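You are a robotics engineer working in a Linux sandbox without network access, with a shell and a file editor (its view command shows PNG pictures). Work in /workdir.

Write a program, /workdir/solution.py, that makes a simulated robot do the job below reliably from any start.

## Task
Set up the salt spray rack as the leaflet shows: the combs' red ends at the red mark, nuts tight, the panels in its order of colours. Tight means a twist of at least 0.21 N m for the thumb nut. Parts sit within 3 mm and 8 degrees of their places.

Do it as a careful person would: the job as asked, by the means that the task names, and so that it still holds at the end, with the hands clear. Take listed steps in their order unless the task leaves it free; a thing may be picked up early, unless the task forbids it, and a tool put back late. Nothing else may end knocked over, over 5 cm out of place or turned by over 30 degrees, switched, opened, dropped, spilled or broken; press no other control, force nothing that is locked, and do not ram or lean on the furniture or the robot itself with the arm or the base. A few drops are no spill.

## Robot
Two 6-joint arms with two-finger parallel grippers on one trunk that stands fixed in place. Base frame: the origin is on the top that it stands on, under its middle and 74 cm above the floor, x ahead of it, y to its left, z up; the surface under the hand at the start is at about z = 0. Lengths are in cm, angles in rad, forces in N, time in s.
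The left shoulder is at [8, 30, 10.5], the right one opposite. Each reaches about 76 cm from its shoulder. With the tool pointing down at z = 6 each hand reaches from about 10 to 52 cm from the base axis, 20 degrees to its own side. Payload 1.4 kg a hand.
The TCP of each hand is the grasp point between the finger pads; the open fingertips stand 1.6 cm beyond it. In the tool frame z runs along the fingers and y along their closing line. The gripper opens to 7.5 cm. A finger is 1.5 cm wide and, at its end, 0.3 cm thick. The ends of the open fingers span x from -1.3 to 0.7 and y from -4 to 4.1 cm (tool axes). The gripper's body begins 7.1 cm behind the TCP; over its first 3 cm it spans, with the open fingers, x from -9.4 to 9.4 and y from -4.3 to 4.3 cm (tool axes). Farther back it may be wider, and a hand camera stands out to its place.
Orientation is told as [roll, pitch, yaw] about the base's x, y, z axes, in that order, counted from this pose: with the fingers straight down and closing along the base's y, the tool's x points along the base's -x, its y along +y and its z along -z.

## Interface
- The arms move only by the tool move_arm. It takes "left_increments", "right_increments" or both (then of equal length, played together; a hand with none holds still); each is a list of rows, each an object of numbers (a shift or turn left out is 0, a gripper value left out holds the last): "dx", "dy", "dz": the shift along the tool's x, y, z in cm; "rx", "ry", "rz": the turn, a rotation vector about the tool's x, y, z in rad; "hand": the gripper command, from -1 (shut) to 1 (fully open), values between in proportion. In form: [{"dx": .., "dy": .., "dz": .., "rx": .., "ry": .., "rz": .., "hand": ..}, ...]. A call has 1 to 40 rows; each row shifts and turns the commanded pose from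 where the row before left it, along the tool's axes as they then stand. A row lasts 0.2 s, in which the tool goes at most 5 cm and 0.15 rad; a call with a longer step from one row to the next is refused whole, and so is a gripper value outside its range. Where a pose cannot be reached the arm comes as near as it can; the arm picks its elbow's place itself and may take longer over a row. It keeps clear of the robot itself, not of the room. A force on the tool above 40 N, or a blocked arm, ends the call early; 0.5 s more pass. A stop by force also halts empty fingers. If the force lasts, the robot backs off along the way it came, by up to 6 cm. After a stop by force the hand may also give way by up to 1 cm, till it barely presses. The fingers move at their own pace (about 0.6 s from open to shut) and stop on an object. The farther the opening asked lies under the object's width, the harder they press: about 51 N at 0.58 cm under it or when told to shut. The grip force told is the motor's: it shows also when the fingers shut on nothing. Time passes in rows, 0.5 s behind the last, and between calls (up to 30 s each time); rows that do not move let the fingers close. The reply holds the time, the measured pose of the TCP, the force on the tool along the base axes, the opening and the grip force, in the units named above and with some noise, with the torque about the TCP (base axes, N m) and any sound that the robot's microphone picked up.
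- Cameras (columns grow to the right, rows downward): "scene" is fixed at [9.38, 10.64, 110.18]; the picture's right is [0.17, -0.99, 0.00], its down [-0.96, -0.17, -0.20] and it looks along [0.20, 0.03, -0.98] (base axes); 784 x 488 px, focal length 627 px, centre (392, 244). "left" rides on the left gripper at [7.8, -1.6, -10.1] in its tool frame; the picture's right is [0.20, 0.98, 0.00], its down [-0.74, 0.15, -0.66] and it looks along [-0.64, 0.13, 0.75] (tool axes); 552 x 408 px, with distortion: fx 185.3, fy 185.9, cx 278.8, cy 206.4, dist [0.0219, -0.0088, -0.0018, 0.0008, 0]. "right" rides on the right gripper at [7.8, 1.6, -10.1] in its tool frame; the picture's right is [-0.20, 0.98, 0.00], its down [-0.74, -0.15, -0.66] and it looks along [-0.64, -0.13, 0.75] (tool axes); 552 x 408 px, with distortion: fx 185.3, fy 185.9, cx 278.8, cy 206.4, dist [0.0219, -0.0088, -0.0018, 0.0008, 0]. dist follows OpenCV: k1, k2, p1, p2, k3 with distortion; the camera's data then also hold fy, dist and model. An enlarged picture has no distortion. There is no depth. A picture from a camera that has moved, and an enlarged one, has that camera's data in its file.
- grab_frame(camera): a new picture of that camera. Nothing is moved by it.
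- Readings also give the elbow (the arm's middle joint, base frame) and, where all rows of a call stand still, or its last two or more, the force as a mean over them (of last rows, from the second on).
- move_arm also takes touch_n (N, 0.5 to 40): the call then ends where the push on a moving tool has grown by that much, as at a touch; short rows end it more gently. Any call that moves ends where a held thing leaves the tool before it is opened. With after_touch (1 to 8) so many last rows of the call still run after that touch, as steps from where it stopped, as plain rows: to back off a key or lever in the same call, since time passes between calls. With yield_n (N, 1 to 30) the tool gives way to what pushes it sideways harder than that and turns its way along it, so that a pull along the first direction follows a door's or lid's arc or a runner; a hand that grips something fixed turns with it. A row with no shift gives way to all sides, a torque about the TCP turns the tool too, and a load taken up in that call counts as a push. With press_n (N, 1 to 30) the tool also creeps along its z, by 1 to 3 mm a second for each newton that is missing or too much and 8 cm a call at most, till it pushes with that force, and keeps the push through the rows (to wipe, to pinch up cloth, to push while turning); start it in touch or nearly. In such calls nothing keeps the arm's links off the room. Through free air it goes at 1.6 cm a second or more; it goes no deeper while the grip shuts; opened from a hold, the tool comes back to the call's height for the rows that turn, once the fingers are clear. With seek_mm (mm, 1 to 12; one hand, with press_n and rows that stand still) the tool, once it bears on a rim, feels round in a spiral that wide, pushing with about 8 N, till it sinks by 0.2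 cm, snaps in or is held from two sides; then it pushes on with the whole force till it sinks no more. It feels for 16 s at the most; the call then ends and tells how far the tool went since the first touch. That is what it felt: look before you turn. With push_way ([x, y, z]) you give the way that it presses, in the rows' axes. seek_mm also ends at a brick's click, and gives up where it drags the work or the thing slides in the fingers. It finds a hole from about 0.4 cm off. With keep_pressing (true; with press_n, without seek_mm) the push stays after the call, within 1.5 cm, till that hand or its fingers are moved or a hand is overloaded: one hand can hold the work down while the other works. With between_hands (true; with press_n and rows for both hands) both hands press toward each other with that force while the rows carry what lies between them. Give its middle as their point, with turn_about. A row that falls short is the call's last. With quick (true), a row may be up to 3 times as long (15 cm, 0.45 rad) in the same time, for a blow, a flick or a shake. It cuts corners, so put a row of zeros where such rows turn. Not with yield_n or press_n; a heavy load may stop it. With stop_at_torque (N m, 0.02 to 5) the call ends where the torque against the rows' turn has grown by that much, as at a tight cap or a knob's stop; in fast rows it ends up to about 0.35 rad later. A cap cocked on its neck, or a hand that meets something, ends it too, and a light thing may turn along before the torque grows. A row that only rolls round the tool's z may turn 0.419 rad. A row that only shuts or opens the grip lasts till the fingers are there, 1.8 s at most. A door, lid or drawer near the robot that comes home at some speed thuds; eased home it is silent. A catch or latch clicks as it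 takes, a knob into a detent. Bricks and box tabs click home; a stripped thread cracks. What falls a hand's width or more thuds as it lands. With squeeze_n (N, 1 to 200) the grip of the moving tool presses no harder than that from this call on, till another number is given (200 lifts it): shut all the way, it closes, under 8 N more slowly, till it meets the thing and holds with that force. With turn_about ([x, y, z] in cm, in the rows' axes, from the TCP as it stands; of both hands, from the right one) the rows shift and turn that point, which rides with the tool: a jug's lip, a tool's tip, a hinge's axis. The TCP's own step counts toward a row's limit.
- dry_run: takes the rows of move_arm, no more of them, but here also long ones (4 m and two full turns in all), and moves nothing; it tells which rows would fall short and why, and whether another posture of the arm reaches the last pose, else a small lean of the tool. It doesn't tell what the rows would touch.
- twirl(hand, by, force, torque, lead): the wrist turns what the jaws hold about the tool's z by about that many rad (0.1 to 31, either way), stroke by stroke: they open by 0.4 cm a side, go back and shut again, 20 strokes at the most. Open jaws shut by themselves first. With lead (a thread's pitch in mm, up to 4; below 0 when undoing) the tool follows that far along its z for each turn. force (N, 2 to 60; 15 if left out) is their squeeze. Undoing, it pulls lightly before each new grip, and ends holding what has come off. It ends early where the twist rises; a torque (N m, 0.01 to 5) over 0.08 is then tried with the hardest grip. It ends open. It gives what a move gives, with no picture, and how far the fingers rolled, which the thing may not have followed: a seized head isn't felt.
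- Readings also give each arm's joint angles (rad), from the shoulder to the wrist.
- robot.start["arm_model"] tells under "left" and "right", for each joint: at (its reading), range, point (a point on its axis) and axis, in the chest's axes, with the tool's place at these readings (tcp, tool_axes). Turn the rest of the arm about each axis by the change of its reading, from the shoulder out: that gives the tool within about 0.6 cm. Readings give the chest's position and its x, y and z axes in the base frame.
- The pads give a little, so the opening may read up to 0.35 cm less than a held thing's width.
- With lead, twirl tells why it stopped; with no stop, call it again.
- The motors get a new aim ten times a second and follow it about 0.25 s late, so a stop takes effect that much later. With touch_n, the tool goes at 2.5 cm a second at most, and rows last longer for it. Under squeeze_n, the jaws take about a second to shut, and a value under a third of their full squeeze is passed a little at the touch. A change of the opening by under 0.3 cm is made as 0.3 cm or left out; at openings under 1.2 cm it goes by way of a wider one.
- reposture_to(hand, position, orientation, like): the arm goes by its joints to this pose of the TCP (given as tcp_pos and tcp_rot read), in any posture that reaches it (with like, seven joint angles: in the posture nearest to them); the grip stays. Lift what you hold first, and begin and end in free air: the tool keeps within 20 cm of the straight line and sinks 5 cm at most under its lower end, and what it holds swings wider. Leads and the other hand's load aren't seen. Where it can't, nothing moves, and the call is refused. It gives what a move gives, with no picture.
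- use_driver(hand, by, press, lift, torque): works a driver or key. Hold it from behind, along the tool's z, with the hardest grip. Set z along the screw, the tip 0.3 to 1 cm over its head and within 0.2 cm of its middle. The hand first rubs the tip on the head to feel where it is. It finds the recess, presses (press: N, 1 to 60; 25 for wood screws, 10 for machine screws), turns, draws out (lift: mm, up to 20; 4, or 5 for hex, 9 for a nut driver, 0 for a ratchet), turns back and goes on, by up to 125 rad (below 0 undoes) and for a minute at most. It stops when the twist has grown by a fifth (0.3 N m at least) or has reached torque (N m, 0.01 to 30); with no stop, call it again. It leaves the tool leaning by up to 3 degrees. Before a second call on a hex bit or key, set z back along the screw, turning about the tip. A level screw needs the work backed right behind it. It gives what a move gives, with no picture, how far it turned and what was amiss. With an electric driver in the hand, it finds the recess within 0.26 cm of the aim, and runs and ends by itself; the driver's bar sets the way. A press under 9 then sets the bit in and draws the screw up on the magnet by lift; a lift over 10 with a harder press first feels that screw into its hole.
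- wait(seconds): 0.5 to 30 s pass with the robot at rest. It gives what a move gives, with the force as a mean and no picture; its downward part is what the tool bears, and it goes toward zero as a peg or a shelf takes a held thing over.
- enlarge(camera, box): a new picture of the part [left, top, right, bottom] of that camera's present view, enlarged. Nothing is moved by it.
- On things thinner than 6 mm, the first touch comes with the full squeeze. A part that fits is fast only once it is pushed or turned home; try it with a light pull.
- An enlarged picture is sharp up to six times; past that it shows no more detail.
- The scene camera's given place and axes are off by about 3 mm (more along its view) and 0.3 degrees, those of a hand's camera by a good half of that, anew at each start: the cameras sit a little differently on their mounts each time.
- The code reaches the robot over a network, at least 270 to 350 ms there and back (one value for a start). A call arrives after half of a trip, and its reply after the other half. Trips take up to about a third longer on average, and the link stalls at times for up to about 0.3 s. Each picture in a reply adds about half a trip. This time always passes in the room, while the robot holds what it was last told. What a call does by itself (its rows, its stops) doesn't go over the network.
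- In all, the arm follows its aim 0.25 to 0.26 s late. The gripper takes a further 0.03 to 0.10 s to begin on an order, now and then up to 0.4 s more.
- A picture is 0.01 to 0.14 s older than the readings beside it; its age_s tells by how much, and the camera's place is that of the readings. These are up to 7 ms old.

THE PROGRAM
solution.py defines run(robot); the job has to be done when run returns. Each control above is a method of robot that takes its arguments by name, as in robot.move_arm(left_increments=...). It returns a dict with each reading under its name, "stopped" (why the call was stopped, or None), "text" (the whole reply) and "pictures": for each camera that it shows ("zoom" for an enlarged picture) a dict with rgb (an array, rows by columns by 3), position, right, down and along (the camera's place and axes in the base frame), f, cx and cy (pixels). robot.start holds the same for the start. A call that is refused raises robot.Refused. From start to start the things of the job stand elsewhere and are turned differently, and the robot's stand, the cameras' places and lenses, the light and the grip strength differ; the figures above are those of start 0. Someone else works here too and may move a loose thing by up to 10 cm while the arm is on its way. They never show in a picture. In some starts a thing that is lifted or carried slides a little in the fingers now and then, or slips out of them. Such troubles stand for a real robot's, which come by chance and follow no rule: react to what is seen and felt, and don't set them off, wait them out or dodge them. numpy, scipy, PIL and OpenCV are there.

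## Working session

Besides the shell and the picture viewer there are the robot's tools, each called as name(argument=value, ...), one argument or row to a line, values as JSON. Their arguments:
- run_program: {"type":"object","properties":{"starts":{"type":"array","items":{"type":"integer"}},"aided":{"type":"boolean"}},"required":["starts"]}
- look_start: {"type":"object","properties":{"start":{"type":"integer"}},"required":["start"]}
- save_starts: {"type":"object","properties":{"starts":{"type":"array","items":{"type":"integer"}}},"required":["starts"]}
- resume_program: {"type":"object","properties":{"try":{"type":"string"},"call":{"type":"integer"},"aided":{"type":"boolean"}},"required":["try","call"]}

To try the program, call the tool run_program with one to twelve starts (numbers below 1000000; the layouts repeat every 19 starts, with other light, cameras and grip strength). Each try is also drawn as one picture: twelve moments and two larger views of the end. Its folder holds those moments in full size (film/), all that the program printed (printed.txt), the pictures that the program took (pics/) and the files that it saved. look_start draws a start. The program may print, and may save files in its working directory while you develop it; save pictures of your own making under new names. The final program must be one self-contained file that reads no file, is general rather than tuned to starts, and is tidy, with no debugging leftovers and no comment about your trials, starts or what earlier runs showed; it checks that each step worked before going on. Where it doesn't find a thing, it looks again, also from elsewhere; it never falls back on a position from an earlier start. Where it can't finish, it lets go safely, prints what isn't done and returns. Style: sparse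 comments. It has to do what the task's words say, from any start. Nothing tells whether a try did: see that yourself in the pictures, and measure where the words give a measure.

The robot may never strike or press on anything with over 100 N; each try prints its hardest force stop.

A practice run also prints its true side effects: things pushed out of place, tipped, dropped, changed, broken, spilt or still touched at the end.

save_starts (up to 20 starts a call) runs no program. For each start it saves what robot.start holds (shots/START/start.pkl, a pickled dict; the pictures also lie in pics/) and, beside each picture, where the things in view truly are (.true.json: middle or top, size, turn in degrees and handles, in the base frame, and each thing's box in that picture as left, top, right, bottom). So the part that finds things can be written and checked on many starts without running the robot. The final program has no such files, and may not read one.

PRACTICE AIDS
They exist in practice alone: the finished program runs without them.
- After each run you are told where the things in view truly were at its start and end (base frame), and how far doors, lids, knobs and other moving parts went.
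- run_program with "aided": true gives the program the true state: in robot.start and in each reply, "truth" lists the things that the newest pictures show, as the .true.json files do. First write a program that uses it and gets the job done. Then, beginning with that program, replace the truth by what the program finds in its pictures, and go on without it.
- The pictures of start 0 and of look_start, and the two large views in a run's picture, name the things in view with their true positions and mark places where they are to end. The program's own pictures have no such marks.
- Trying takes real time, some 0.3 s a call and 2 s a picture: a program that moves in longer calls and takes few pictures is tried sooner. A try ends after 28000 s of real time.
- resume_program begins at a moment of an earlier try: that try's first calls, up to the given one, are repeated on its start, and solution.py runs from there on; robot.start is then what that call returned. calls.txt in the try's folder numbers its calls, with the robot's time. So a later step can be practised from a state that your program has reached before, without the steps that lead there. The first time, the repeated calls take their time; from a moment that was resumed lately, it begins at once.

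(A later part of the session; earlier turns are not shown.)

```bash
cd /workdir; sed -n '/insert\* bar/,$p' runs/018_start4/log.txt | grep -v "look \|steer" | cut -c1-150 | head -48; echo; sed -n '/insert\* comb/,$p' runs/018_start12/log.txt | grep -v "look \|steer" | cut -c1-150 | head -40
```

```text
 121   189s   insert* bar12 place(base [-13.8  -3.7   2.9]) [0. 0. 0.]
 121   189s    bring left bar12 place(base [-13.8  -3.7   2.9]) [0. 0. 0.]
 121   189s     park right
 122   196s     travel left [25.96 35.56 11.08] [ 15. -14.  29. -25.  -2. -14.]
 124   196s      = watch True [ 0.06 -0.01  6.61] [ 0.56 -0.92  0.03] sd [0.02 0.03 0.04] [0.26 0.39 0.21]
 125   201s     glide left [25.86 35.49  7.6 ] [ 14. -13.  36. -33.  -2. -13.]
 126   201s      = watch True [0.01 0.02 2.98] [ 0.16 -0.7   0.23] sd [0.02 0.03 0.04] [0.22 0.32 0.18]
 131   209s     settle 0.82
 132   210s    glide left [25.75 35.52  6.98] [ 14. -13.  38. -35.  -1. -13.]
 133   210s     = watch True [ 0.09 -0.12  2.35] [ 0.32 -0.25 -0.2 ] sd [0.03 0.04 0.04] [0.33 0.35 0.23]
 134   213s    glide left [25.82 35.51  7.3 ] [ 14. -13.  37. -34.  -1. -13.]
 135   213s      = watch True [ 0.11 -0.16  2.62] [ 0.26 -0.43 -0.27] sd [0.02 0.03 0.04] [0.25 0.29 0.18]
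 139   219s     settle 0.65
 140   219s      = watch True [-0.01  0.03  2.85] [-0.08 -0.18  0.04] sd [0.02 0.03 0.03] [0.21 0.26 0.16]
 141   222s    glide left [25.75 35.49  6.95] [ 14. -13.  37. -34.  -1. -13.]
 142   222s     = watch True [ 0.04 -0.13  2.36] [ 0.1  -0.23 -0.1 ] sd [0.02 0.04 0.04] [0.34 0.32 0.21]
 143   224s    glide left [25.85 35.55  7.38] [ 14. -13.  37. -34.  -1. -13.]
 144   224s      = watch True [ 0.03 -0.08  2.71] [ 0.22 -0.34 -0.11] sd [0.02 0.03 0.04] [0.25 0.27 0.17]
 146   228s     settle 0.92
 147   230s    glide left [25.65 35.48  6.9 ] [ 13. -13.  38. -35.  -0. -12.]
 148   230s     = watch True [ 0.06 -0.19  2.35] [ 0.49  0.04 -0.11] sd [0.02 0.04 0.04] [0.33 0.32 0.22]
 149   232s    glide left [25.78 35.56  7.42] [ 13. -13.  37. -34.  -0. -12.]
 150   232s      = watch True [ 0.04 -0.19  2.75] [ 0.44 -0.03 -0.09] sd [0.02 0.03 0.04] [0.25 0.27 0.17]
 151   234s     settle 0.32
 152   234s      = watch True [-0.03  0.    2.86] [0.4  0.2  0.06] sd [0.02 0.03 0.03] [0.21 0.25 0.16]
 153   236s    glide left [25.82 35.56  6.95] [ 13. -13.  37. -35.   0. -12.]
 154   236s     = watch True [-0.01 -0.05  2.35] [0.25 0.11 0.07] sd [0.02 0.04 0.04] [0.33 0.32 0.22]
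 155   239s    glide left [25.89 35.64  7.45] [ 13. -13.  36. -34.   0. -12.]
 156   239s      = watch True [-0.02 -0.06  2.77] [0.21 0.06 0.09] sd [0.02 0.03 0.03] [0.25 0.27 0.17]
 157   241s    glide left [25.65 35.49  6.92] [ 13. -13.  38. -35.   0. -12.]
 158   241s     = watch True [ 0.03 -0.19  2.36] [0.28 0.06 0.04] sd [0.02 0.04 0.04] [0.33 0.32 0.21]
 159   244s    glide left [25.73 35.52  7.43] [ 13. -13.  37. -33.   0. -12.]
 160   244s      = watch True [ 0.02 -0.18  2.78] [ 0.19  0.08 -0.01] sd [0.02 0.03 0.04] [0.25 0.27 0.16]
 161   246s     settle 0.63
 162   246s      = watch True [0.01 0.01 2.76] [0.72 0.02 0.02] sd [0.02 0.03 0.03] [0.21 0.24 0.14]
 163   248s    glide left [25.75 35.51  6.91] [ 13. -13.  38. -35.   0. -12.]
 164   248s     = watch True [ 0.04 -0.1   2.35] [ 0.43  0.03 -0.04] sd [0.02 0.04 0.04] [0.34 0.31 0.2 ]
 165   250s    glide left [25.84 35.52  7.34] [ 13. -13.  37. -34.   0. -12.]
 165   250s   insert TROUBLE the bar does not go into its place
 165   250s   recover

  34    72s   insert* comb8 place(base [ 0.  -1.5  1.4]) [0. 0. 0.]
  34    72s    bring left comb8 place(base [ 0.  -1.5  1.4]) [0. 0. 0.]
  34    72s     park right
  35    77s     travel left [26.15 31.69  8.45] [ -6.  -8.  32. -17.   1. -85.]
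  38    77s      = watch True [ 0.04 -0.31  4.23] [-0.8   0.62 -0.65] sd [0.03 0.03 0.04] [0.16 0.4  0.1 ]
  39    82s     glide left [26.46 31.48  4.75] [ -6.  -6.  38. -26.  -0. -85.]
  41    82s      = watch True [ 0.08 -0.06  0.64] [-0.09 -0.01 -0.07] sd [0.03 0.03 0.04] [0.15 0.35 0.1 ]
  46    91s     settle 0.60
  47    93s    glide left [26.42 31.68  4.53] [ -5.  -6.  39. -27.  -0. -85.]
  49    93s     = watch True [-0.13 -0.14  0.43] [0.04 0.47 0.16] sd [0.04 0.03 0.05] [0.26 0.52 0.14]
  50    96s    glide left [26.35 31.72  4.91] [ -5.  -6.  38. -26.   0. -85.]
  52    96s      = watch True [-0.14 -0.07  0.76] [0.09 0.55 0.13] sd [0.03 0.03 0.05] [0.19 0.41 0.12]
  56   103s     settle 0.65
  58   103s      = watch True [-0.08 -0.09  0.84] [0.22 0.27 0.11] sd [0.03 0.02 0.04] [0.16 0.35 0.11]
  59   106s     settle 0.64
  61   106s      = watch True [-0.05 -0.06  0.85] [0.31 0.15 0.  ] sd [0.03 0.02 0.04] [0.14 0.32 0.1 ]
  62   108s     settle 0.98
  63   110s    glide left [26.52 31.7   4.47] [ -5.  -6.  39. -27.  -0. -85.]
  65   110s     = watch True [-0.14 -0.05  0.4 ] [-0.    0.56 -0.  ] sd [0.04 0.03 0.05] [0.26 0.52 0.14]
  66   113s    glide left [26.37 31.71  4.85] [ -5.  -6.  38. -26.   0. -85.]
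  68   113s      = watch True [-0.14 -0.05  0.72] [-0.1   0.56 -0.03] sd [0.03 0.03 0.04] [0.18 0.41 0.12]
  70   117s     settle 0.63
  72   117s      = watch True [-0.06 -0.04  0.83] [ 0.16  0.21 -0.02] sd [0.03 0.02 0.04] [0.16 0.35 0.1 ]
  73   121s    glide left [26.45 31.66  4.47] [ -5.  -6.  39. -26.  -0. -85.]
  75   121s     = watch True [-0.13 -0.12  0.4 ] [-0.19  0.51 -0.  ] sd [0.04 0.03 0.05] [0.26 0.52 0.14]
  76   124s    glide left [26.27 31.73  4.82] [ -5.  -6.  38. -25.  -0. -85.]
  78   124s      = watch True [-0.15 -0.13  0.72] [-0.32  0.58 -0.04] sd [0.03 0.03 0.04] [0.18 0.4  0.11]
  80   128s     settle 0.33
  82   128s      = watch True [-0.14 -0.04  0.81] [0.05 0.11 0.09] sd [0.03 0.02 0.04] [0.16 0.35 0.11]
  84   132s     settle 0.68
  86   132s      = watch True [-0.04  0.    0.81] [ 0.12  0.21 -0.12] sd [0.03 0.02 0.04] [0.14 0.31 0.1 ]
  87   136s    glide left [26.56 31.66  4.44] [ -5.  -5.  38. -27.  -0. -85.]
  89   136s     = watch True [-0.13 -0.    0.4 ] [-0.1   0.43 -0.09] sd [0.04 0.03 0.05] [0.26 0.52 0.14]
  90   138s    glide left [26.45 31.7   4.76] [ -5.  -5.  38. -26.  -0. -85.]
  92   138s      = watch True [-0.15 -0.03  0.67] [-0.22  0.53 -0.16] sd [0.04 0.03 0.04] [0.19 0.41 0.12]
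  96   146s     settle 0.84
  98   146s      = watch True [-0.12 -0.05  0.77] [-0.09  0.39  0.09] sd [0.03 0.02 0.04] [0.16 0.36 0.11]
  99   148s     settle 0.68
 100   150s    glide left [26.54 31.68  4.42] [ -5.  -5.  38. -27.  -0. -85.]
 102   150s     = watch True [-0.13 -0.03  0.4 ] [-0.13  0.44  0.06] sd [0.04 0.03 0.05] [0.26 0.52 0.14]
```

```bash
cd /workdir; wc -l src/*; cat src/p0_geom.py src/p1_arm.py
```

```text
   88 src/p0_geom.py
  208 src/p1_arm.py
  293 src/p2_shapes.py
  282 src/p3_vision.py
  331 src/p4_world.py
  148 src/p5_plan.py
  278 src/p6_grips.py
  384 src/p7_job.py
 2012 total
"""Sets up the salt spray rack as its leaflet shows. Lengths are in cm, angles in rad."""
import itertools
from collections import namedtuple

import cv2
import numpy as np
from numpy.linalg import inv, norm
from scipy.linalg import block_diag
from scipy.ndimage import gaussian_filter1d
from scipy.optimize import linear_sum_assignment
from scipy.sparse.csgraph import dijkstra
from scipy.spatial import ConvexHull
from scipy.spatial.transform import Rotation

DEG = np.pi / 180
UP = np.array([0.0, 0.0, 1.0])
RNG = np.random.default_rng(0)


class Trouble(Exception):
    """A step did not work and has to be tried anew."""


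# ---------------------------------------------------------------- geometry

def turn(axis, angle):
    c, s = np.cos(angle), np.sin(angle)
    i, j = (axis + 1) % 3, (axis + 2) % 3
    T = np.tile(np.eye(4), np.shape(angle) + (1, 1))
    T[..., i, i], T[..., i, j], T[..., j, i], T[..., j, j] = c, -s, s, c
    return T


def rx(angle):
    return turn(0, angle)


def ry(angle):
    return turn(1, angle)


def rz(angle):
    return turn(2, angle)


def shift(x=0.0, y=0.0, z=0.0):
    p = np.stack(np.broadcast_arrays(x, y, z), -1)
    T = np.tile(np.eye(4), p.shape[:-1] + (1, 1))
    T[..., :3, 3] = p
    return T


def apply(T, X):
    return X @ np.swapaxes(T[..., :3, :3], -1, -2) + T[..., None, :3, 3]


def twist(d):
    T = shift(*d[:3])
    T[:3, :3] = Rotation.from_rotvec(d[3:]).as_matrix()
    return T


def untwist(T):
    return np.r_[T[:3, 3], Rotation.from_matrix(T[:3, :3]).as_rotvec()]


def adjoint(T):
    R, A = T[:3, :3], np.zeros((6, 6))
    A[:3, :3] = A[3:, 3:] = R
    A[:3, 3:] = np.cross(T[:3, 3], R.T).T
    return A


def blend(A, B, t):
    return A @ twist(t * untwist(inv(A) @ B))


def spread(shifts, turns):
    return np.diag(np.r_[np.ones(3) * shifts, np.ones(3) * turns * DEG] ** 2)


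def unit(v):
    return v / np.maximum(norm(v, axis=-1, keepdims=True), 1e-9)


def ramp(x, low, high):
    return np.clip((x - low) / (high - low), 0, 1)


# ---------------------------------------------------------------- arms

DOWN = ry(np.pi)
LINKS = [(2, 0, 0), (0, 0, 26.4), (24.5, 0, 6), (0, 0, -7.4), (0, 0, 0)]
AXES = [2, 1, 1, 1, 0, 2]
FLANGE = shift(-4.4, 0, -16.63) @ DOWN
LOW = np.array([-2.4, -1.45, -1.4, -3.0, -1.4, -1.98])
HIGH = np.array([2.4, 1.98, 1.41, -0.09, 1.4, 1.98])
FRICTION = np.array([0.55, 1.1, 0.9, 0.95, 0.75, 0.8]) * DEG
OPEN = 7.5
REST = np.array([0, -0.5, 0.15, -0.14, 0, 0])


class Arm:
    def __init__(self, robot, name):
        self.robot, self.name = robot, name
        self.side = 1 if name == "left" else -1
        self.root = np.array([6.0, 30.0 * self.side, 10.5])
        self.held = self.family = None
        self.travel, self.errors = np.zeros(6), np.zeros(24)
        self.q = None
        self.read(robot.start)
        self.command = self.q.copy()
        self.lag_fit = np.zeros((6, 4))
        self.lag_fit[:, 1] = FRICTION
        self.lag_cov = np.tile(np.diag([0.15, 0.3, 0.5, 0.4]) ** 2 * DEG ** 2, (6, 1, 1))
        self.boost = np.zeros((2, 6))

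    def frames(self, q):
        F = [shift(*self.root) @ rz(q[..., 0])]
        for j, link in enumerate(LINKS, 1):
            F.append(F[-1] @ shift(*link) @ turn(AXES[j], q[..., j]))
        return np.stack(F + [F[-1] @ FLANGE], -3)

    def tool(self, q):
        return self.frames(q)[..., 6, :, :]

    def jacobian(self, q):
        """Twist of the tool, in its own axes, for each joint."""
        F = inv(self.tool(q)) @ self.frames(q)[:6]
        axes = F[np.arange(6), :3, AXES]
        return np.vstack([np.cross(F[:, :3, 3], axes).T, axes.T])

    def solve(self, T):
        W = T @ inv(FLANGE)
        w = W[..., :3, 3] - self.root
        swing = np.arctan2(w[..., 1], w[..., 0])
        M = rz(-swing) @ W
        pitch = np.arctan2(M[..., 0, 2], M[..., 2, 2])
        pitch = np.where(pitch > 2.2, pitch - 2 * np.pi, pitch)
        lean, roll = -np.arcsin(np.clip(M[..., 1, 2], -1, 1)), np.arctan2(M[..., 1, 0], M[..., 1, 1])
        r, z = np.hypot(w[..., 0], w[..., 1]) - 2 + 7.4 * np.sin(pitch), w[..., 2] + 7.4 * np.cos(pitch)
        upper, fore = 26.4, np.hypot(24.5, 6)
        bend = np.arccos(np.clip((r * r + z * z - upper ** 2 - fore ** 2) / (2 * upper * fore), -1, 1))
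        shoulder = np.arctan2(r, z) - np.arctan2(fore * np.sin(bend), upper + fore * np.cos(bend))
        elbow = bend - np.arctan2(24.5, 6)
        q = np.stack([swing, shoulder, elbow, pitch - shoulder - elbow, lean, roll], -1)
        return q, np.minimum(bend - 0.45, (np.hypot(w[..., 0], w[..., 1]) - 6) / 20)

    @staticmethod
    def loads(q):
        """Rough gravity moment on each joint, 1 being a large one."""
        level, pitch = q[..., 1] + q[..., 2], q[..., 1:4].sum(-1)
        wrist = -0.8 * np.sin(pitch)
        elbow = 0.82 * np.cos(level) + 0.2 * np.sin(level) + 0.5 * wrist
        side = -0.35 * np.sin(q[..., 4]) * np.cos(pitch)
        return np.stack([0 * side, 0.88 * np.sin(q[..., 1]) + 0.6 * elbow, elbow, wrist, side, 0 * side], -1)

    def true_angles(self, q):
        offset, sag, play, _ = self.errors.reshape(4, 6)
        return q + offset + play + sag * self.loads(q)

    def mounting(self):
        return shift(*self.root) @ twist(self.errors[18:]) @ shift(*-self.root)

    def true_frames(self, q):
        return self.mounting() @ self.frames(self.true_angles(q))

    def true_tool(self, q=None):
        return self.true_frames(self.q if q is None else q)[..., 6, :, :]

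    def reach(self, T):
        """Readings at which the tool truly has these poses, and how far inside the limits they lie."""
        true, room = self.solve(inv(self.mounting()) @ T)
        q = 2 * true - self.true_angles(true)
        q += true - self.true_angles(q)
        return q, np.minimum(room, np.minimum(q - LOW, HIGH - q).min(-1))

    def read(self, reply):
        n, s = self.name, self.side
        a = reply[n + "_joint angles"]
        q = np.array([-s * a[0], a[1], a[3] - np.pi / 2, a[4] - np.pi / 2, s * (a[5] - np.pi / 2), s * a[6]])
        roll, pitch, yaw = reply[n + "_tcp_rot"]
        T = shift(*reply[n + "_tcp_pos"]) @ rz(yaw) @ ry(pitch) @ rx(roll) @ DOWN
        self.note(q, T)
        self.width = reply[n + "_width"]
        self.force = np.array(reply[n + "_force"])

    def note(self, q, T):
        weight = np.array([80.0] * 3 + [1100.0] * 3)
        J = self.jacobian(q) * weight[:, None]
        q = q + np.linalg.solve(J.T @ J + 1e6 * np.eye(6), J.T @ (untwist(inv(self.tool(q)) @ T) * weight))
        if self.q is not None:
            self.travel += np.abs(q - self.q)
        self.q = q

    def lag_terms(self, q, way):
        load = self.loads(q)
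        return np.stack([np.ones(6), way * np.ones(6), load, np.abs(load) * way], 1)

    def lag(self, q, way):
        """How far the command must lead each joint to move it that way (0: to leave it at rest)."""
        return (self.lag_terms(q, way) * self.lag_fit).sum(1)

    def learn_lag(self, way, moved):
        terms = self.lag_terms(self.q, way)
        for j in np.flatnonzero(moved):
            P = self.lag_cov[j] + np.diag([0.03, 0.03, 0, 0]) ** 2 * DEG ** 2
            gain = P @ terms[j] / (terms[j] @ P @ terms[j] + (0.18 * DEG) ** 2)
            miss = self.command[j] - self.q[j] - terms[j] @ self.lag_fit[j]
            self.lag_fit[j] += gain * np.clip(miss, -DEG, DEG)
            self.lag_cov[j] = P - np.outer(gain, terms[j] @ P)

    def play(self, commands, opening=None, **options):
        """Sends joint commands as rows; raises Trouble if the robot stops them."""
        limit = (13.0, 0.4) if options.get("quick") else (4.5, 0.14)
        steps, last = [], self.command
        for goal in np.clip(commands, LOW - 0.04, HIGH + 0.04):
            for n in itertools.count(1):
                Q = np.linspace(last, goal, n + 1)
                T = self.tool(Q)
                D = np.array([untwist(d) for d in inv(T[:-1]) @ T[1:]])
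                if norm(D[:, :3], axis=1).max() < limit[0] and norm(D[:, 3:], axis=1).max() < limit[1]:
                    break
            steps += zip(Q[1:], D)
            last = goal
        for i in range(0, len(steps), 40):
            rows = [dict(zip(("dx", "dy", "dz", "rx", "ry", "rz"), map(float, d))) for _, d in steps[i:i + 40]]
            if opening is not None:
                rows[0]["hand"] = float(np.clip(2 * opening / OPEN - 1, -1, 1))
            reply = self.robot.move_arm(**{self.name + "_increments": rows}, **options)
            self.read(reply)
            self.command = steps[i:i + 40][-1][0]
            if reply["stopped"]:
                self.command = self.q.copy()
                raise Trouble(f"the {self.name} arm was stopped: {reply['stopped']}")

    def open(self, opening):
        self.play([self.command], min(opening, OPEN))

    def shut(self, squeeze):
        self.play([self.command], 0, squeeze_n=squeeze)

    def resync(self):
        """Makes the commanded pose known again by naming the present one."""
        q = np.clip(self.q + self.lag(self.q, 0), LOW - 0.04, HIGH + 0.04)
        T = self.tool(q)
        angles = Rotation.from_matrix((T @ DOWN)[:3, :3]).as_euler("xyz")
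        self.read(self.robot.reposture_to(hand=self.name, position=T[:3, 3].tolist(), orientation=angles.tolist()))
        self.command = q

    def follow(self, path, learn=True):
        """Runs along joint waypoints, leading each joint by its friction and easing into the end."""
        path = list(np.vstack([self.q, path]))
        while np.abs(path[-1] - path[-2]).max() > 0.7 * DEG:
            path.insert(-1, 0.35 * path[-2] + 0.65 * path[-1])
        way, run, commands = np.zeros(6), np.zeros(6), []
        for before, after in zip(path, path[1:]):
            step = after - before
            run = np.where(step * run < 0, step, run + step)
            new = np.clip(run / (0.25 * DEG), -1, 1)
            if np.abs(new - way).max() > 0.8:
                commands.append(before + self.lag(before, new))
            way = new
            commands.append(after + self.lag(after, way))
        self.play(commands)
        if learn:
            self.learn_lag(way, np.abs(run) > 1.2 * DEG)

    def nudge(self, change):
        """Moves joints by fractions of a degree with short pulses."""
        q, way = self.q, np.sign(change) * (np.abs(change) > 0.03 * DEG)
        slot = ((way > 0).astype(int), np.arange(6))
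        pulse = q + self.lag(q, way) + way * (self.boost[slot] + 1.4 * np.abs(change))
        self.play([pulse, pulse, q + change + self.lag(q, 0)])
        short = np.abs(way) * (change - (self.q - q)) * way
        self.boost[slot] = np.clip(self.boost[slot] + 0.9 * np.clip(short, -0.4 * DEG, 0.3 * DEG), -0.6 * DEG, 0.9 * DEG)

    def settle(self, goal, frame, tolerance, tries=8):
        """Brings a frame that rides on the tool within tolerance of where the goal angles put it."""
        target = self.tool(goal) @ frame
        for attempt in range(tries + 1):
            error = untwist(inv(self.tool(self.q) @ frame) @ target) / tolerance
            if np.abs(error).max() < 1 or attempt == tries:
                return np.abs(error).max()
            J = adjoint(inv(frame)) @ self.jacobian(self.q) / tolerance[:, None]
            for joints in ([3, 4, 5], [0, 3, 4, 5], [0, 1, 3, 4, 5], [0, 2, 3, 4, 5], [0, 1, 2, 3, 4, 5]):
                change = np.zeros(6)
                A = J[:, joints]
                change[joints] = np.linalg.solve(A.T @ A + np.eye(len(joints)) * (0.3 / DEG) ** 2, A.T @ error)
                if np.abs(error - J @ change).max() < 0.65:
                    break
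            if np.abs(change).max() > 1.0 * DEG:
                self.follow([self.q + change])
            else:
                self.nudge(change)
```

```bash
cd /workdir; cat src/p7_job.py
```

```text
# ---------------------------------------------------------------- the job

COLOURS = {"red": (0.6, 0, -1.1), "blue": (-0.3, 0.38, -1.0), "green": (-0.55, -0.3, -0.75),
           "gold": (0.1, -0.45, -0.7), "silver": (-0.1, -0.02, -0.7), "black": (-0.05, -0.03, -1.35)}


def name_colours(tints):
    """Gives six tints one name each, or None if that is in doubt."""
    if tints[:, 3].min() < 40:
        return None
    cost = (((tints[:, None, :3] / tints[:, None, 3:] - np.array(list(COLOURS.values()))) * [1, 1, 0.5]) ** 2).sum(2)
    orders = np.array(list(itertools.permutations(range(6))))
    totals = cost[np.arange(6), orders].sum(1)
    best, second = np.argsort(totals)[:2]
    return [list(COLOURS)[i] for i in orders[best]] if totals[second] - totals[best] > 0.06 else None


def around(point, radius):
    return point + box(-radius, radius, -radius, radius, -0.5 * radius, 0.5 * radius)


def moved(shape, A, B):
    corners = np.vstack(shape.corners)
    return norm(apply(A, corners) - apply(B, corners), axis=1).max()


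class Job:
    def __init__(self, robot):
        self.robot, self.world = robot, World(robot)
        self.arms, self.base = self.world.arms, self.world.base
        self.placed = {}

    # ------------------------------------------------------------ moving

    def travel(self, arm, q, touch=()):
        room = Room(self.world, arm, touch=touch)
        arm.follow(room.paced(room.route(arm.q, q)))

    def glide(self, arm, poses, step=0.8, learn=False):
        """Moves the tool along straight lines through some poses."""
        rows, last = [], arm.true_tool()
        for pose in poses:
            d = untwist(inv(last) @ pose)
            count = int(max(norm(d[:3]), 12 * norm(d[3:])) / step) + 1
            rows += [blend(last, pose, t) for t in np.arange(1, count + 1) / count]
            last = pose
        Q, room = arm.reach(np.array(rows))
        if room[-1] < -0.03:
            raise Trouble(f"out of reach of the {arm.name} arm")
        arm.follow(np.clip(Q, LOW, HIGH), learn)

    def stand_off(self, arm, pose, distances):
        """Goes to the first of the poses at these distances that is in reach and clear."""
        Q, room = arm.reach(np.array([pose(d) for d in distances]))
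        clear = Room(self.world, arm).clearance(Q, 1.0)
        good = np.flatnonzero((room > 0.01) & (clear >= clear[-1] - 0.05))
        if not len(good):
            raise Trouble(f"out of reach of the {arm.name} arm")
        self.travel(arm, Q[good[0]])
        return distances[good[0]]

    def park(self, arm):
        if np.abs(arm.q - REST).max() > 0.1:
            self.travel(arm, REST)

    # ------------------------------------------------------------ looking

    def look(self, camera, points=None, things=None):
        picture = self.world.shoot(camera, points)
        seen = self.world.review(picture, things)
        if things is None:
            if not self.world.surveyed:
                self.world.measure_table(picture)
            self.world.search_all(picture)
        return seen

    def viewpoint(self, point):
        """An empty arm and joint angles from which its camera sees a point well."""
        options = []
        for arm in self.arms:
            if not arm.held:
                Q = RNG.uniform([-1.7, -0.9, -0.8, -1.3, -0.7, -1.8], [1.7, 0.9, 1.0, -0.15, 0.7, 1.8], (8000, 6))
                T = arm.true_tool(Q)
                Y = apply(inv(T @ arm.camera.local), point[None])[:, 0]
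                U, rise = arm.camera.lens.pixels(Y), unit((T @ arm.camera.local)[:, :3, 3] - point)[:, 2]
                good = (Y[:, 2] > 10) & (np.abs(U - [276, 105]) < [150, 60]).all(1) & (T[:, 2, 3] > 14)
                cost = np.abs(norm(Y, axis=1) - 24) + 15 * np.abs(rise - 0.8) + RNG.uniform(0, 12, len(Q))
                best = np.flatnonzero(good)[np.argsort(cost[good])[:30]]
                if len(best):
                    options += [(cost[i], arm, Q[i]) for i in best[Room(self.world, arm).clearance(Q[best]) > 3]]
        for _, arm, q in sorted(options, key=first):
            pose = arm.true_tool(q) @ arm.camera.local
            if not self.world.cover(arm.camera, pose=pose).hides(apply(inv(pose), point[None] + 3 * UP))[0]:
                return arm, q
        return min(options, key=first)[1:] if options else None

    def look_at(self, point, radius):
        choice = self.viewpoint(point)
        if choice is None:
            return self.look(self.world.cameras["scene"], around(point, 2 * radius))
        arm, q = choice
        if not self.world.other(arm).held:
            self.park(self.world.other(arm))
        if not arm.held:
            arm.open(OPEN)
        self.travel(arm, q)
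        seen = self.look(arm.camera)
        return {**seen, **{t: s for t, s in self.look(arm.camera, around(point, radius)).items() if s is not None}}

    def look_round(self, wanted, tries):
        """Looks from here and there, most of all where little has been seen, till these things are found."""
        world = self.world
        for _ in range(tries):
            unsure = [t for t in wanted if t.known and t.sightings < 2]
            if unsure:
                self.look_at(unsure[0].pose[:3, 3], 10)
            elif all(t.known for t in wanted):
                return
            else:
                odds = world.interest ** 2 * world.over_table(world.cells)
                self.look_at(world.cells[RNG.choice(len(odds), p=odds / odds.sum())], 12)

    def survey(self):
        world, scene = self.world, self.world.cameras["scene"]
        for arm in self.arms:
            arm.resync()
            arm.follow([arm.q + [0, -0.15, -0.1, 0, 0, 0], REST])
        self.look(scene)
        for y in np.linspace(world.table[0] + 25, world.table[1] - 25, 3):
            self.look(scene, box(5, 58, y - 20, y + 20, 0, 5))
        for arm in self.arms:
            for swing in (-0.85, 0, 0.85):
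                q = REST + [swing * arm.side, 0, 0, 0, 0, 0]
                if Room(world, arm).clearance(q)[0] > 2 and (swing <= 0 or abs(world.table[arm.side > 0]) > 60):
                    self.travel(arm, q)
                    self.look(arm.camera)
            self.park(arm)
        self.look_round(world.things, 14)
        world.surveyed = True

    def colour_order(self):
        """Reads the leaflet's row of panels from the red end, and names the panels."""
        world, panels = self.world, self.world.all(PANEL)
        for _ in range(8):
            order, names = name_colours(world.leaflet.tints), name_colours(np.array([p.tints[0] for p in panels]))
            if order and names:
                for panel, name in zip(panels, names):
                    panel.colour = name
                return [panels[names.index(colour)] for colour in order]
            self.look_round([world.leaflet, world.block], 10)
            thing, point = (world.block, 6 * UP) if order else (world.leaflet, LEAFLET.patches[3][0])
            if thing.known:
                self.look_at(apply(thing.pose, point[None])[0], 10)
        raise Trouble("the colours cannot be told")

    # ------------------------------------------------------------ taking

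    def grasp(self, thing, way):
        world, arm, handling = self.world, way.arm, HANDLING[thing.shape]
        approach, planned = handling.twins[way.twin] @ handling.approaches[way.family], thing.pose

        def goal(back):
            return thing.pose @ approach @ shift(z=-back)

        def check(seen):
            if True not in seen or not thing.known or moved(thing.shape, planned, thing.pose) > 1.3:
                raise Trouble(f"the {thing} is not where it was")

        def close_look():
            return self.look(arm.camera, around(goal(-1)[:3, 3], 3.5), [thing]).get(thing)

        arm.open(way.opening)
        back = self.stand_off(arm, goal, (7, 5, BACK))
        check([self.look(arm.camera).get(thing), thing.known and close_look()])
        above = goal(BACK)
        try:
            self.glide(arm, [goal(back - 1), goal(1.5)], learn=True)
            check([close_look() is not False])
            self.glide(arm, [goal(0)], 0.5)
            arm.settle(arm.reach(goal(0))[0], shift(z=0.8), np.array([0.12, 0.09, 0.12, 0.02, 0.03, 0.02]), 4)
            arm.shut(handling.squeeze)
            if abs(arm.width + 0.1 - handling.widths[way.family]) > 0.45:
                raise Trouble(f"the fingers missed the {thing}")
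        except Trouble:
            arm.open(way.opening)
            self.glide(arm, [above])
            raise
        slip = untwist(inv(goal(0)) @ arm.true_tool()) * [1, 0, 1, 0, 1, 0]
        G, thing.last = handling.grips[way.family], thing.pose
        A = adjoint(G @ shift(z=0.8))
        world.put(thing, arm, inv(G @ twist(slip)), A @ spread([0.15, 0.03, 0.15], [1, 2, 1]) @ A.T)
        arm.held, arm.family = thing, way.family

    def check_hold(self, arm):
        """Makes sure that the part is in the hand, and sees how."""
        thing = arm.held
        for leeway, points in ((1, None), (3, around(arm.true_tool()[:3, 3], 6)), (6, None)):
            if self.world.observe(self.world.shoot(arm.camera, points), thing, leeway):
                return
        raise Trouble(f"the {thing} is not seen in the hand")

    def pick(self, thing, way):
        self.park(self.world.other(way.arm))
        lift = lift_of(thing)
        self.grasp(thing, way)
        self.glide(way.arm, [shift(*lift) @ way.arm.true_tool()], 0.6)
        self.check_hold(way.arm)

    def let_go(self, arm, width, gap):
        arm.held = None
        arm.open(width + gap)
        self.glide(arm, [arm.true_tool() @ shift(z=-BACK)])

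    def hand_over(self, thing, pose, way):
        giver, width = thing.parent, HANDLING[thing.shape].widths[thing.parent.family]
        self.park(way.arm)
        self.travel(giver, giver.reach(pose)[0])
        self.check_hold(giver)
        self.grasp(thing, way)
        self.let_go(giver, width, 1.2)
        self.check_hold(way.arm)
        self.park(giver)

    # ------------------------------------------------------------ setting down

    def offset(self, thing, place):
        """A part's pose in its place's frame, turned to the nearest pose that looks the same."""
        M = inv(frame_of(place)) @ thing.pose
        if thing.shape.round:
            return M @ rz(-np.arctan2(M[1, 0] - M[0, 1], M[0, 0] + M[1, 1]))
        return max(M @ np.array(thing.shape.twins), key=np.trace)

    def height(self, thing, place):
        """How far the highest point of a part's underside is above where it belongs."""
        corners = np.vstack(thing.shape.corners)
        feet = corners[corners[:, 2] < corners[:, 2].min() + 0.01]
        return (apply(self.offset(thing, place), feet) - feet)[:, 2].max()

    def seated(self, thing, place, within=0.25):
        M, middle = self.offset(thing, place), np.vstack(thing.shape.corners).mean(0)[None]
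        return (norm(apply(M, middle) - middle) < within and norm(untwist(M)[3:]) < 6 * DEG
                and self.height(thing, place) < within)

    def watch(self, arm, thing, place):
        """Close looks at a part and its seat."""
        things = [place.parent, *self.world.children(place.parent), *([thing] if thing.parent is arm else [])]
        F = frame_of(place) @ shift(z=place.depth)
        spots = {COMB: [(-11, 0, 1, 5), (11, 0, 1, 5)], PANEL: [(0, 0, 1.5, 5)], FUNNEL: [(0, 0, 1.5, 5)]}
        seen = [self.look(arm.camera, around(apply(F, np.array([s[:3]]))[0], s[3]), things)
                for s in spots.get(thing.shape, [(0, 0, 0, 4.5)])]
        return any(s.get(thing) for s in seen)

    def steer(self, arm, thing, place, goal):
        """Looks and corrects till the part in hand is seen at its goal."""
        tolerance = HANDLING[thing.shape].tolerance
        for attempt in range(5):
            if not self.watch(arm, thing, place):
                self.check_hold(arm)
            frame = inv(goal()) @ frame_of(place) @ shift(z=(inv(frame_of(place)) @ goal() @ thing.local)[2, 3])
            error = np.abs(untwist(inv(arm.true_tool() @ frame) @ goal() @ frame) / tolerance).max()
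            if error > 1:
                arm.settle(arm.reach(goal())[0], frame, 0.8 * tolerance, 5)
            if error < 1.7:
                return

    def bring(self, arm, thing, place, twin):
        """Carries a part to just above its seat; returns the tool's pose for any height of the part."""
        def goal(height):
            return frame_of(place) @ shift(z=height) @ twin @ inv(thing.local)

        self.park(self.world.other(arm))
        planned = frame_of(place)
        above = self.stand_off(arm, goal, place.depth + np.array([4, 2.5, 1.2]))
        seen = self.look(arm.camera)
        if not seen.get(thing):
            self.check_hold(arm)
        if place.parent:
            if not place.parent.known or seen.get(place.parent) is False or moved(thing.shape, planned, frame_of(place)) > 1.3:
                raise Trouble(f"the {place.parent} is not where it was")
            self.watch(arm, thing, place)
        self.glide(arm, [goal(above - 0.5), goal(place.depth + 0.4)], 0.6, learn=True)
        return goal

    def set_down(self, thing, place, twin):
        arm, world = thing.parent, self.world
        self.glide(arm, [self.bring(arm, thing, place, twin)(-0.15)], 0.3)
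        pose = frame_of(place) @ twin
        pose[:2, 3] = thing.pose[:2, 3]
        world.put(thing, None, pose, world.on_table(thing.shape, pose, 0.3, 2))
        self.let_go(arm, HANDLING[thing.shape].widths[arm.family], 1.2)
        self.look(arm.camera)

    def insert(self, thing, place, twin):
        arm, world = thing.parent, self.world
        goal = self.bring(arm, thing, place, twin)
        for attempt in range(6):
            self.steer(arm, thing, place, lambda: goal(place.depth + 0.3))
            for height in ([place.depth - 0.6] if place.depth > 1 else []) + [-0.25]:
                self.glide(arm, [goal(height)], 0.3)
                world.loosen(thing, 0.1 * world.slack(thing))
                self.watch(arm, thing, place)
                if self.height(thing, place) > max(height + 0.35, 0.2):
                    break
            else:
                if self.seated(thing, place):
                    break
            up = frame_of(place)[:3, 2] * max(place.depth + 0.4 - self.offset(thing, place)[2, 3], 0.4)
            self.glide(arm, [shift(*up) @ arm.true_tool()], 0.4)
        else:
            raise Trouble(f"the {thing} does not go into its place")
        self.leave(arm, thing, place)

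    def leave(self, arm, thing, place):
        self.world.attach(thing, place.parent)
        self.world.loosen(thing, spread(0.06, 1.5 if thing.shape is not COMB else 0.2))
        self.let_go(arm, HANDLING[thing.shape].widths[arm.family], LET_GO)
        if not self.watch(arm, thing, place) and not self.look(arm.camera).get(thing):
            self.world.forget(thing)
            raise Trouble(f"the {thing} is not seen in its place")
        if not self.seated(thing, place, 0.3):
            raise Trouble(f"the {thing} is not well in its place")

    def screw(self, thing, place, twin):
        arm = thing.parent
        goal = self.bring(arm, thing, place, twin)
        self.steer(arm, thing, place, lambda: goal(0.3))
        raise SystemExit

    def deliver(self, parts, place):
        """Brings one of some equal parts to a place."""
        world, troubles = self.world, 0
        while troubles < 12:
            try:
                self.look_round([self.base], 10)
                if not any(t.known for t in parts):
                    self.look_round(parts, 10)
                if not self.base.known or not any(t.known for t in parts):
                    raise Trouble(f"the base or a {parts[0]} is not found")
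                thing, plan = next_move(world, parts, place, list(self.placed), 0.2 + 0.4 * troubles)
                if not plan:
                    raise Trouble(f"no way to bring the {thing} to its place")
                _, way, (where, how) = plan
                if not isinstance(thing.parent, Arm):
                    self.pick(thing, way)
                    continue
                if isinstance(how, Way):
                    self.hand_over(thing, where, how)
                elif not where.parent:
                    self.set_down(thing, where, how)
                else:
                    (self.screw if thing.shape is NUT else self.insert)(thing, where, how)
                if where is place:
                    self.placed[thing] = place
                    return
            except Trouble as trouble:
                print("trying anew:", trouble)
                self.recover()
            troubles += 1
        raise Trouble(f"a {parts[0]} could not be put in its place")

    def recover(self):
        raise SystemExit

    def fit_all(self, shape):
        for pose in SEATS[shape]:
            if not any(np.allclose(p.pose, pose) for p in self.placed.values()):
                self.deliver([t for t in self.world.all(shape) if t not in self.placed], Place(self.base, pose, HANDLING[shape].depth))

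    def fit_panels(self):
        for panel, pose in list(zip(self.colour_order(), SEATS[PANEL]))[::-1]:
            if panel not in self.placed:
                self.deliver([panel], Place(self.base, pose, HANDLING[PANEL].depth))

    def work(self):
        if not self.world.surveyed:
            self.survey()
        self.colour_order()
        for shape in (COMB, BAR, NUT):
            self.fit_all(shape)
        self.fit_panels()
        for shape in (CYLINDER, FUNNEL):
            self.fit_all(shape)
```

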